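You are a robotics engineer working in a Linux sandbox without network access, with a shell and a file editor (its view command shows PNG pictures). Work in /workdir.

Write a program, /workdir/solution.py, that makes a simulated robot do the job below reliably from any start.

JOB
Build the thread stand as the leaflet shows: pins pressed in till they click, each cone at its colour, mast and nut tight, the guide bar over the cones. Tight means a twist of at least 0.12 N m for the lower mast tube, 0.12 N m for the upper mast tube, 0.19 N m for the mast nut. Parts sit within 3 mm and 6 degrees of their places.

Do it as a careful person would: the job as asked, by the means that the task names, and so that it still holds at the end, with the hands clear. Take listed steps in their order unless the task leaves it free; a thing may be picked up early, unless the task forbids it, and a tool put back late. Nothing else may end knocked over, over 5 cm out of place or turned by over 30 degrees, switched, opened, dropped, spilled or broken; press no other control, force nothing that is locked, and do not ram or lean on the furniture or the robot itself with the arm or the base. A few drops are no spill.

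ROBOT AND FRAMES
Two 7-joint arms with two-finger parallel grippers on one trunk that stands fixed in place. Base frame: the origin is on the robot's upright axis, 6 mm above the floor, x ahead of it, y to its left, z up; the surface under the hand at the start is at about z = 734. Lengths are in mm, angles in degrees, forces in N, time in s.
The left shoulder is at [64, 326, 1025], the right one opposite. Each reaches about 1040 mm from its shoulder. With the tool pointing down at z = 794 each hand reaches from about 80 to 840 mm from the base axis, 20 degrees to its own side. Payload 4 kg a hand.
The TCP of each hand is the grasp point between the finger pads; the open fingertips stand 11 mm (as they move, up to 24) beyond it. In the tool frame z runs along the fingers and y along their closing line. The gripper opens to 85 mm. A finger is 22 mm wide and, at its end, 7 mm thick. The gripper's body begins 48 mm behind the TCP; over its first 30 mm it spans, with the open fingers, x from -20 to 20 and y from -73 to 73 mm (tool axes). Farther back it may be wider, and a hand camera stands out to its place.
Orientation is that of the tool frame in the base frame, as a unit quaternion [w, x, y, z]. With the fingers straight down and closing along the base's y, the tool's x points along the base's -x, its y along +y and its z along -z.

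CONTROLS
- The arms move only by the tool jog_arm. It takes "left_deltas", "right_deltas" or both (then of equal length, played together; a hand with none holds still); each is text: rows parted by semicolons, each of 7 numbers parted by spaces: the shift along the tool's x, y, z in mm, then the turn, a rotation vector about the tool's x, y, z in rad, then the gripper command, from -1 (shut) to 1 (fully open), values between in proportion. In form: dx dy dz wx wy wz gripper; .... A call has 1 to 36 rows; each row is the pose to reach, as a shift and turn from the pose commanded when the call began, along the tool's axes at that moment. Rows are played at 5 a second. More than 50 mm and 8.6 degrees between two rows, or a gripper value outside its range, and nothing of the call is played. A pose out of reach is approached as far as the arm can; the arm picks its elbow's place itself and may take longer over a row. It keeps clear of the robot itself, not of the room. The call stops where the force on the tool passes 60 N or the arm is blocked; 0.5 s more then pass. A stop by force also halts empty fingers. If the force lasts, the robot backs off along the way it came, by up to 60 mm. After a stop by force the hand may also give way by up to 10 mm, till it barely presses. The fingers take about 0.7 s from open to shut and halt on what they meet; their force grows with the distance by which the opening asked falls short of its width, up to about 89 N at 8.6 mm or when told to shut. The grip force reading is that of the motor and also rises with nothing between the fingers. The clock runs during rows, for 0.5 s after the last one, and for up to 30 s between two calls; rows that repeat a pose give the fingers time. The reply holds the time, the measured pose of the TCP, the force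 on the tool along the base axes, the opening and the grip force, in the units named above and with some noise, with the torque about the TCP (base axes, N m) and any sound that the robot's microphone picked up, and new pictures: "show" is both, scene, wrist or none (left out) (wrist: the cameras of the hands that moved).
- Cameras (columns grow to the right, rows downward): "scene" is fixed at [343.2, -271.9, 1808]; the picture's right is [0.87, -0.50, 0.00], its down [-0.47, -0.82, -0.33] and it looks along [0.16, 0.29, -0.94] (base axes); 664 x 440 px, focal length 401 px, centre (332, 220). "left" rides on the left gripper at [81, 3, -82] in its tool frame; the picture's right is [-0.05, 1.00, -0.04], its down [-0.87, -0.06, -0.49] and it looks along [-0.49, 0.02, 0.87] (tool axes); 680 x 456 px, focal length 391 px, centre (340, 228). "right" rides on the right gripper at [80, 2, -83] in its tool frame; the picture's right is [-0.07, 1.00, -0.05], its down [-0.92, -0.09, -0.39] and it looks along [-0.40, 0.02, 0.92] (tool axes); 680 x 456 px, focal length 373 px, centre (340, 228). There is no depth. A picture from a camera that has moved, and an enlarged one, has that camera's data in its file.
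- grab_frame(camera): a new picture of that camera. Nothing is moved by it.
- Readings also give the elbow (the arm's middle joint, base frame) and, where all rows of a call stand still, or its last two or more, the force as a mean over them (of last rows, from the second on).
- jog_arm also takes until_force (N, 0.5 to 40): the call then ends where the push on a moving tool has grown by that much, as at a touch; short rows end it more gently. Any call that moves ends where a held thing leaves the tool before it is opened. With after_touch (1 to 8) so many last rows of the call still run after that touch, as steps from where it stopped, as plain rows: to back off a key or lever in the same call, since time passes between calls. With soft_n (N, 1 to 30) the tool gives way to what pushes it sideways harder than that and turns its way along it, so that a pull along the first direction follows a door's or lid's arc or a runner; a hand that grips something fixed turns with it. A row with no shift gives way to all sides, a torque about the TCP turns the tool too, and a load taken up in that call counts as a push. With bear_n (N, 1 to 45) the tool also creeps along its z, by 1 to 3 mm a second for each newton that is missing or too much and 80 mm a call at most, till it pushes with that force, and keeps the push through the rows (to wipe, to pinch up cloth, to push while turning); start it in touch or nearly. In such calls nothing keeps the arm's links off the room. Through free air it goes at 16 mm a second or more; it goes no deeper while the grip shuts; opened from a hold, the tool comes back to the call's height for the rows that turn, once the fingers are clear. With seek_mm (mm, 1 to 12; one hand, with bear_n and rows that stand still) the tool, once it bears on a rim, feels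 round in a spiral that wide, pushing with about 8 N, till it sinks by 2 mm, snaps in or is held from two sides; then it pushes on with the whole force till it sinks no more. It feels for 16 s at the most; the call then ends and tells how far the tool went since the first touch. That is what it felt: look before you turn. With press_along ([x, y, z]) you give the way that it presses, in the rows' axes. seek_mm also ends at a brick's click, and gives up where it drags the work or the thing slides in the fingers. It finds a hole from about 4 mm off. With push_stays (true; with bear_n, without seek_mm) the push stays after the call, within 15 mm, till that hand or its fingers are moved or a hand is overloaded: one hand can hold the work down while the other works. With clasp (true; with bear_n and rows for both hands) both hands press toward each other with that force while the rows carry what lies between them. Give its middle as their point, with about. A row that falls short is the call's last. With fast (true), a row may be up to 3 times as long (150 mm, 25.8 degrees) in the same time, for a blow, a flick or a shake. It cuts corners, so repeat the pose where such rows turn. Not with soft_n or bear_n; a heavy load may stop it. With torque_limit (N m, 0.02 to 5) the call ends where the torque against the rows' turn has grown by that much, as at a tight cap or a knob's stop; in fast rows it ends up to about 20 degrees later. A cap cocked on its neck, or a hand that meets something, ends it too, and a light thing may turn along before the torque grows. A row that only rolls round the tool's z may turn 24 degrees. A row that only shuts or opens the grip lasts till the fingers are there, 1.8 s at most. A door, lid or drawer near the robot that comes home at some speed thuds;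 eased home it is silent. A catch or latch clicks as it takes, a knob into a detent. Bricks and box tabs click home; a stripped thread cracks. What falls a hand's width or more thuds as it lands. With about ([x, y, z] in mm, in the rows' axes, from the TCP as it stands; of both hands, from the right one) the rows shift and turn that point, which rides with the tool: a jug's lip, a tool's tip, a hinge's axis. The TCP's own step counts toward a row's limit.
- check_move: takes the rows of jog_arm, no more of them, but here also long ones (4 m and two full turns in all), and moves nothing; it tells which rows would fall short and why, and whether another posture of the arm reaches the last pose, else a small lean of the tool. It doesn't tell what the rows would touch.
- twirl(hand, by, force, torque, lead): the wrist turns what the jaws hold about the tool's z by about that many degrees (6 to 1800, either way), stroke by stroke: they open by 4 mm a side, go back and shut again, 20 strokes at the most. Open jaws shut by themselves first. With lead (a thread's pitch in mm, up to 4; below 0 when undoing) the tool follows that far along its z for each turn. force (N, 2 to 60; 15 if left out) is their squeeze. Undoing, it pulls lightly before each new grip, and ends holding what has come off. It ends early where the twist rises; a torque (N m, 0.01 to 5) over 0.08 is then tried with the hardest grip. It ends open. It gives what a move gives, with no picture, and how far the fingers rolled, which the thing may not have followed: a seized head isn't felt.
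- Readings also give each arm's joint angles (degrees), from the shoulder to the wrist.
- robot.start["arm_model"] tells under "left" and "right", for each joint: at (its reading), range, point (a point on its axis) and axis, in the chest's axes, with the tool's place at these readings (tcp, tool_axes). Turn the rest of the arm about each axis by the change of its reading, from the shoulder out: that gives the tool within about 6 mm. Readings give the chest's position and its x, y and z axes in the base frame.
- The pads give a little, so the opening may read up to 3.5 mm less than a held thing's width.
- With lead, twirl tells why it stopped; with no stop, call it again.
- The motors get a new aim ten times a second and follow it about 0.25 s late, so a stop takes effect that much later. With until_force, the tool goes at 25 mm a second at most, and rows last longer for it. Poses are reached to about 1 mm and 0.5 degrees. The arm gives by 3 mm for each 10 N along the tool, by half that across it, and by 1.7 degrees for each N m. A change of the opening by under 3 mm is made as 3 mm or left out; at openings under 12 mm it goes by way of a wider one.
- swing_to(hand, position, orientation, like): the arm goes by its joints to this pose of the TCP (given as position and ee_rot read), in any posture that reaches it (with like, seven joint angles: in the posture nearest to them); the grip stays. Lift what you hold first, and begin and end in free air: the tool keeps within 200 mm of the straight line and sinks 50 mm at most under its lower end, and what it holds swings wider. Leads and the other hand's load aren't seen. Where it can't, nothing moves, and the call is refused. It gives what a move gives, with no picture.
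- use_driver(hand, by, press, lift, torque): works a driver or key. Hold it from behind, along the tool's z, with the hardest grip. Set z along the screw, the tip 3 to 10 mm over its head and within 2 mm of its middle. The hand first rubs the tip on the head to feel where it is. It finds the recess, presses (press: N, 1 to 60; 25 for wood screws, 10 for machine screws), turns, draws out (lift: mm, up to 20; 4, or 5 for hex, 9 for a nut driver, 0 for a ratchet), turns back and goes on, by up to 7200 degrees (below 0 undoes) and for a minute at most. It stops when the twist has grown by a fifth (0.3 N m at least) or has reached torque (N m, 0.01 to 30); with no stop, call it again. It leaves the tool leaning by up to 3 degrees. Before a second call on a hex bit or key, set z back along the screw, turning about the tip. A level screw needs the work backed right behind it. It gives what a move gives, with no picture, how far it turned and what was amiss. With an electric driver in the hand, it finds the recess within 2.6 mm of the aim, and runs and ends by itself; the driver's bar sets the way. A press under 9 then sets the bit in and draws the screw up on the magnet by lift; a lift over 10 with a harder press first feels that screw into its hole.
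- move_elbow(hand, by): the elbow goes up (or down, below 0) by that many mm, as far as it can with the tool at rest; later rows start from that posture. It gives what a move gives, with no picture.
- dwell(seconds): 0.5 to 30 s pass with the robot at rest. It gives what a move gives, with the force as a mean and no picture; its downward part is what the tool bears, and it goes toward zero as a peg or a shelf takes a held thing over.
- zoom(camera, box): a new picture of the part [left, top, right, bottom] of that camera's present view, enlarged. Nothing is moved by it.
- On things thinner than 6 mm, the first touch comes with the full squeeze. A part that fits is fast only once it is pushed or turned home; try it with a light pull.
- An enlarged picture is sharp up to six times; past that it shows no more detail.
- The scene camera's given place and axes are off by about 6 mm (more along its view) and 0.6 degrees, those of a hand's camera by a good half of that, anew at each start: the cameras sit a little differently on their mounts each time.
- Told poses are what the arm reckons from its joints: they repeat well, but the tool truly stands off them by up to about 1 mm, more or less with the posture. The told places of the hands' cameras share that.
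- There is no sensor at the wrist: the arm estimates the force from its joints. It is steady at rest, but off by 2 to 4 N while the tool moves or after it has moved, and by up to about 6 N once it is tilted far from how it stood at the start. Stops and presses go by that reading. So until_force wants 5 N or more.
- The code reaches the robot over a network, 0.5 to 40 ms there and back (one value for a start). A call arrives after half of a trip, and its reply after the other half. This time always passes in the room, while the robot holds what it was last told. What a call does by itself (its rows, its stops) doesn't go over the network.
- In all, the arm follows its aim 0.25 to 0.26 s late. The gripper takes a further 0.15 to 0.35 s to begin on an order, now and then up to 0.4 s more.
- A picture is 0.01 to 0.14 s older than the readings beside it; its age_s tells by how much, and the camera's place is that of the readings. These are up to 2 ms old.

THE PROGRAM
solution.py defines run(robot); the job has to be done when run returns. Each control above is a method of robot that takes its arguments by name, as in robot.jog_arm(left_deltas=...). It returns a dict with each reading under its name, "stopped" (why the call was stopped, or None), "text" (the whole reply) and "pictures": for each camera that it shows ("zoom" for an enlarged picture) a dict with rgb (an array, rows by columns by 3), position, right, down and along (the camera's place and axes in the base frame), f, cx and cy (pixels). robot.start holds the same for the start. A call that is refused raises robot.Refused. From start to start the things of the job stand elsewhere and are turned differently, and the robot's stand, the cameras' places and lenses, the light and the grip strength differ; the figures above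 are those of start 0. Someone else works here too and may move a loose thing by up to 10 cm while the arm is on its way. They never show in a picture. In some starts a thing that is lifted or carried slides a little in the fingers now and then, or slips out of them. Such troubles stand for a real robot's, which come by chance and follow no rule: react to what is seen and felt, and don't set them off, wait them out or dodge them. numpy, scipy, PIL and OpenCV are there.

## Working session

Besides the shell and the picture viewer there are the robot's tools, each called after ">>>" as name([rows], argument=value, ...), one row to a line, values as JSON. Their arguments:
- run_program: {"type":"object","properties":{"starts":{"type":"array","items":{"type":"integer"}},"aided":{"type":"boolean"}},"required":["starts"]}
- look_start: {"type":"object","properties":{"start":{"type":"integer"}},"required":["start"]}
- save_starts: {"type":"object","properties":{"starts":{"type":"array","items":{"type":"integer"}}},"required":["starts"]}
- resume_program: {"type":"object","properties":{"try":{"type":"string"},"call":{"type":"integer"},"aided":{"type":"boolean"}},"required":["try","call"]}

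Start 0 reads:
time_s: 0.0
left_position: [472.2, 269.4, 1045.9]
left_ee_rot: [0.0, 0.0, 1.0, 0.0]
left_wrist_force: [0.0, 0.0, 0.0]
left_moment: [0.0, 0.0, 0.0]
left_width: 85.1
left_grip_force: 0.0
left_joint angles: [138.2, -47.7, 80.4, 90.1, 47.3, 96.9, 125.2]
left_elbow: [296.0, 527.1, 1312.9]
right_position: [450.7, -92.3, 1048.5]
right_ee_rot: [0.0, 0.0, 1.0, 0.0]
right_wrist_force: [0.0, 0.0, 0.0]
right_moment: [0.0, 0.0, 0.0]
right_width: 85.1
right_grip_force: 0.0
right_joint angles: [14.9, 22.7, -24.6, 79.7, 9.4, 79.6, 140.4]
right_elbow: [215.9, -294.9, 1414.1]
chest position: [-0.1, -0.1, 1024.8]
chest axes: [[1.0, 0.0, 0.0], [0.0, 1.0, 0.0], [0.0, 0.0, 1.0]]
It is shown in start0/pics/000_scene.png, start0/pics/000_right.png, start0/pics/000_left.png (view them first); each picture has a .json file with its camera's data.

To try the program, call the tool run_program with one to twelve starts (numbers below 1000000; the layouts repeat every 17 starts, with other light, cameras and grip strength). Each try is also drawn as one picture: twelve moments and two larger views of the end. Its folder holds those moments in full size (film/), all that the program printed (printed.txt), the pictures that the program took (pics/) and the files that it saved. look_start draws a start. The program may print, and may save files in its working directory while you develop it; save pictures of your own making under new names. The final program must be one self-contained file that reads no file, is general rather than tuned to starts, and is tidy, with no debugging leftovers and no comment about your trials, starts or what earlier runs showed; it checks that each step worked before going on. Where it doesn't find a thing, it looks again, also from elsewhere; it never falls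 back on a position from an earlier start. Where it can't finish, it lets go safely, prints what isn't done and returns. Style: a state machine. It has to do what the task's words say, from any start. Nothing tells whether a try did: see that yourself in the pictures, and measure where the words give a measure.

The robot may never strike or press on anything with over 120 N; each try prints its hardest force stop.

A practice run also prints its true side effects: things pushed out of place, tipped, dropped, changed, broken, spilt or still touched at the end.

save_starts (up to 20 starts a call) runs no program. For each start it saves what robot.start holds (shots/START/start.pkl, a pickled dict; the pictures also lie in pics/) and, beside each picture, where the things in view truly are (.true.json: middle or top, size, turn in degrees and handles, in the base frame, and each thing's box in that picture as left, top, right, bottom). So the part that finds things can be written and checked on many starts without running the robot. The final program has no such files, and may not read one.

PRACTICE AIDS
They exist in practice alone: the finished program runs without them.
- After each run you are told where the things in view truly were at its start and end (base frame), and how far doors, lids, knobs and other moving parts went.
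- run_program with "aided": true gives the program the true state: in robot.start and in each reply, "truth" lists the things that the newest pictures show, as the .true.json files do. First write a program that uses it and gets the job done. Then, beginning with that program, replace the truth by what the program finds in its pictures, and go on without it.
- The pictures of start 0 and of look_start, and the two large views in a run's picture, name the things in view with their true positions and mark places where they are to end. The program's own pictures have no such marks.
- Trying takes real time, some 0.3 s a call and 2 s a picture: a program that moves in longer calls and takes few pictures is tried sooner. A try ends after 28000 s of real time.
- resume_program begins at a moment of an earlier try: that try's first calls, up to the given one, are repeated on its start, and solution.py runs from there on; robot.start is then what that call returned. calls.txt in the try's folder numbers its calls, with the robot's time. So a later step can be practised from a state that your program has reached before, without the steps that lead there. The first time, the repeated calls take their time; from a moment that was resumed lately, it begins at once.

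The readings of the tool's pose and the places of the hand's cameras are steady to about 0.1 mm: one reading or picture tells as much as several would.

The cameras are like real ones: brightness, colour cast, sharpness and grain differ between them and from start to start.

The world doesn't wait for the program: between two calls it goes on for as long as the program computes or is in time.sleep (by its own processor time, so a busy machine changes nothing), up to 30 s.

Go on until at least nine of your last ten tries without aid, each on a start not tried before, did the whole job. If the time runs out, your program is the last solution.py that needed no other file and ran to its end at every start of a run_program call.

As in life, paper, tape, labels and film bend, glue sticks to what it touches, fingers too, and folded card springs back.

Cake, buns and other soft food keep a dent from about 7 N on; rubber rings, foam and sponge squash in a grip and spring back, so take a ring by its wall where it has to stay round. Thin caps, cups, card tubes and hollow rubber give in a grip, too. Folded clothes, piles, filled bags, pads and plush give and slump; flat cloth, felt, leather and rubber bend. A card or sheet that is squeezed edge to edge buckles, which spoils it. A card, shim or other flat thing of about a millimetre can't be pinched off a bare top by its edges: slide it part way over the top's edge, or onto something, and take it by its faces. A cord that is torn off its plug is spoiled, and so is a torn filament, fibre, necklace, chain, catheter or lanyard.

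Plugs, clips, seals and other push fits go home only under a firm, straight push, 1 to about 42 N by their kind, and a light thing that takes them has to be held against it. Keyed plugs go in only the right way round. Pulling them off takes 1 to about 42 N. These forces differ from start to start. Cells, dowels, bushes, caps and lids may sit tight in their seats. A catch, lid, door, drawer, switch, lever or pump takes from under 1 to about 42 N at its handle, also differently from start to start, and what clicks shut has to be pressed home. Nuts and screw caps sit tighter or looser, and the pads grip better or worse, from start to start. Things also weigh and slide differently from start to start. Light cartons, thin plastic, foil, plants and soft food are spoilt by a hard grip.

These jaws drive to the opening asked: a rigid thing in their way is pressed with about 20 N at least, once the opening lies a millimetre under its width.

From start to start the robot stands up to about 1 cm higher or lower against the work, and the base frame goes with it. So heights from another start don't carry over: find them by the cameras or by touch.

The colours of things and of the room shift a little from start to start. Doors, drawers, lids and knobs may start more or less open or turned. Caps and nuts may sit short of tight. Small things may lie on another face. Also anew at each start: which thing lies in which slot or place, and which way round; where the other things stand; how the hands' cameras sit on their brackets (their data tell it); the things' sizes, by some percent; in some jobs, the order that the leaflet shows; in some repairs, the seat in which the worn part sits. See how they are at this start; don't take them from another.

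```bash
cd /workdir && ls -laR . | head -50 && cat start0/pics/*.json; nproc; free -g; python3 -V
```

```text
.:
total 16
drwxr-xr-x  4 agent agent 4096 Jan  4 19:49 .
drwxr-xr-x 22 root  root  4096 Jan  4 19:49 ..
drwxr-xr-x  2 agent agent 4096 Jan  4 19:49 pics
drwxr-xr-x  3 agent agent 4096 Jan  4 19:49 start0

./pics:
total 8
drwxr-xr-x 2 agent agent 4096 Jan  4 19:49 .
drwxr-xr-x 4 agent agent 4096 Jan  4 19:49 ..

./start0:
total 12
drwxr-xr-x 3 agent agent 4096 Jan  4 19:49 .
drwxr-xr-x 4 agent agent 4096 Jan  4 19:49 ..
drwxr-xr-x 2 agent agent 4096 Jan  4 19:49 pics

./start0/pics:
total 1352
drwxr-xr-x 2 agent agent   4096 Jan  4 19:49 .
drwxr-xr-x 3 agent agent   4096 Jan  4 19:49 ..
-rw-r--r-- 1 agent agent    194 Jan  1  1970 000_left.json
-rw-r--r-- 1 agent agent 450697 Jan  1  1970 000_left.png
-rw-r--r-- 1 agent agent    195 Jan  1  1970 000_right.json
-rw-r--r-- 1 agent agent 379836 Jan  1  1970 000_right.png
-rw-r--r-- 1 agent agent    195 Jan  1  1970 000_scene.json
-rw-r--r-- 1 agent agent 527784 Jan  1  1970 000_scene.png
{"position": [392.6, 272.4, 1126.6], "right": [0.0468, 0.9979, 0.0453], "down": [0.8693, -0.063, 0.4902], "along": [0.492, 0.0165, -0.8705], "f": 390.8, "cx": 340.0, "cy": 228.0, "age_s": 0.075}{"position": [371.5, -90.1, 1131.2], "right": [0.0723, 0.9961, 0.0508], "down": [0.916, -0.0865, 0.3917], "along": [0.3946, 0.0182, -0.9187], "f": 373.3, "cx": 340.0, "cy": 228.0, "age_s": 0.087}{"position": [343.2, -271.9, 1808.0], "right": [0.8674, -0.4975, 0.0], "down": [-0.4697, -0.819, -0.3296], "along": [0.164, 0.2859, -0.9441], "f": 400.6, "cx": 332.0, "cy": 220.0, "age_s": 0.081}2
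               total        used        free      shared  buff/cache   available
Mem:               3           0           3           0           0           3
Swap:              0           0           0
Python 3.13.15
```

View /workdir/start0/pics/000_scene.png

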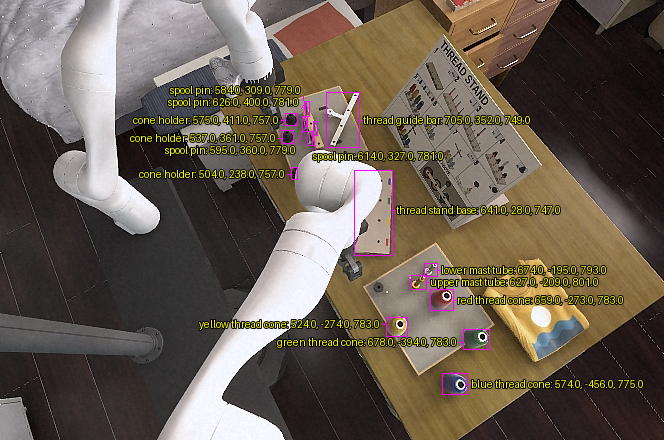

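View /workdir/start0/pics/000_right.png

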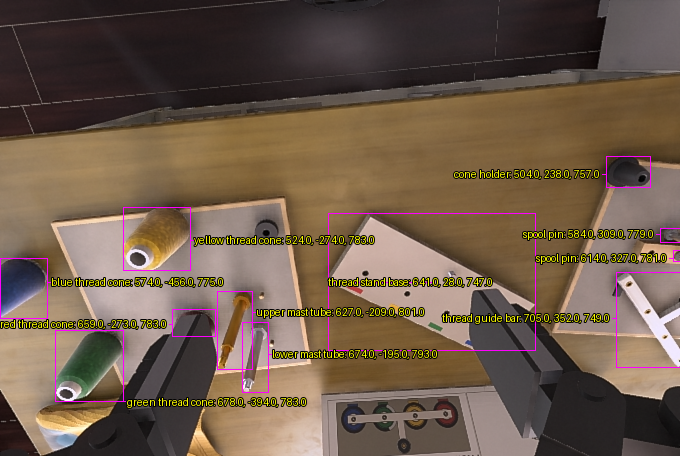

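View /workdir/start0/pics/000_left.png

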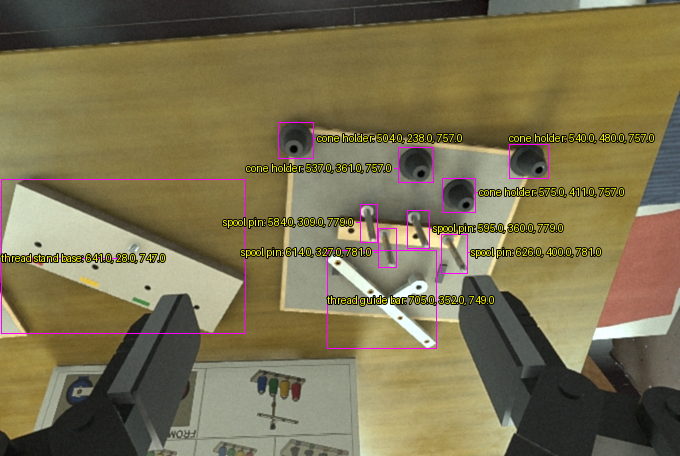

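>>> save_starts(starts=[0,1,2,3,4,5,6,7,8,9,10,11,12,13,14,15,16])

```text
shots/0: start.pkl, pics/000_scene.true.json, pics/000_right.true.json, pics/000_left.true.json
shots/1: start.pkl, pics/000_scene.true.json, pics/000_right.true.json, pics/000_left.true.json
shots/2: start.pkl, pics/000_scene.true.json, pics/000_right.true.json, pics/000_left.true.json
shots/3: start.pkl, pics/000_scene.true.json, pics/000_right.true.json, pics/000_left.true.json
shots/4: start.pkl, pics/000_scene.true.json, pics/000_right.true.json, pics/000_left.true.json
shots/5: start.pkl, pics/000_scene.true.json, pics/000_right.true.json, pics/000_left.true.json
shots/6: start.pkl, pics/000_scene.true.json, pics/000_right.true.json, pics/000_left.true.json
shots/7: start.pkl, pics/000_scene.true.json, pics/000_right.true.json, pics/000_left.true.json
shots/8: start.pkl, pics/000_scene.true.json, pics/000_right.true.json, pics/000_left.true.json
shots/9: start.pkl, pics/000_scene.true.json, pics/000_right.true.json, pics/000_left.true.json
shots/10: start.pkl, pics/000_scene.true.json, pics/000_right.true.json, pics/000_left.true.json
shots/11: start.pkl, pics/000_scene.true.json, pics/000_right.true.json, pics/000_left.true.json
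shots/12: start.pkl, pics/000_scene.true.json, pics/000_right.true.json, pics/000_left.true.json
shots/13: start.pkl, pics/000_scene.true.json, pics/000_right.true.json, pics/000_left.true.json
shots/14: start.pkl, pics/000_scene.true.json, pics/000_right.true.json, pics/000_left.true.json
shots/15: start.pkl, pics/000_scene.true.json, pics/000_right.true.json, pics/000_left.true.json
shots/16: start.pkl, pics/000_scene.true.json, pics/000_right.true.json, pics/000_left.true.json
```

>>> look_start(start=1)

```text
time_s: 0.0
left_position: [442.9, 125.2, 1076.8]
left_ee_rot: [0.0, 0.001, 1.0, 0.0]
left_wrist_force: [0.0, 0.0, 0.0]
left_moment: [0.0, 0.0, 0.0]
left_width: 85.0
left_grip_force: 0.1
left_joint angles: [8.0, 19.4, -28.9, 79.8, 9.3, 83.2, 143.4]
left_elbow: [196.0, 317.0, 1423.0]
right_position: [446.1, -310.1, 1080.5]
right_ee_rot: [0.001, 0.0, 1.0, 0.001]
right_wrist_force: [0.0, 0.0, 0.0]
right_moment: [0.0, 0.0, 0.0]
right_width: 85.0
right_grip_force: 0.2
right_joint angles: [-48.3, 29.8, -82.4, 86.9, 29.5, 88.8, 146.4]
right_elbow: [186.9, -489.1, 1393.0]
chest position: [0.0, 0.1, 1024.8]
chest axes: [[1.0, -0.0004, 0.0], [0.0004, 1.0, 0.0], [0.0, 0.0, 1.0]]
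pictures: runs/002_start1/pics/000_scene.png, runs/002_start1/pics/000_right.png, runs/002_start1/pics/000_left.png
```

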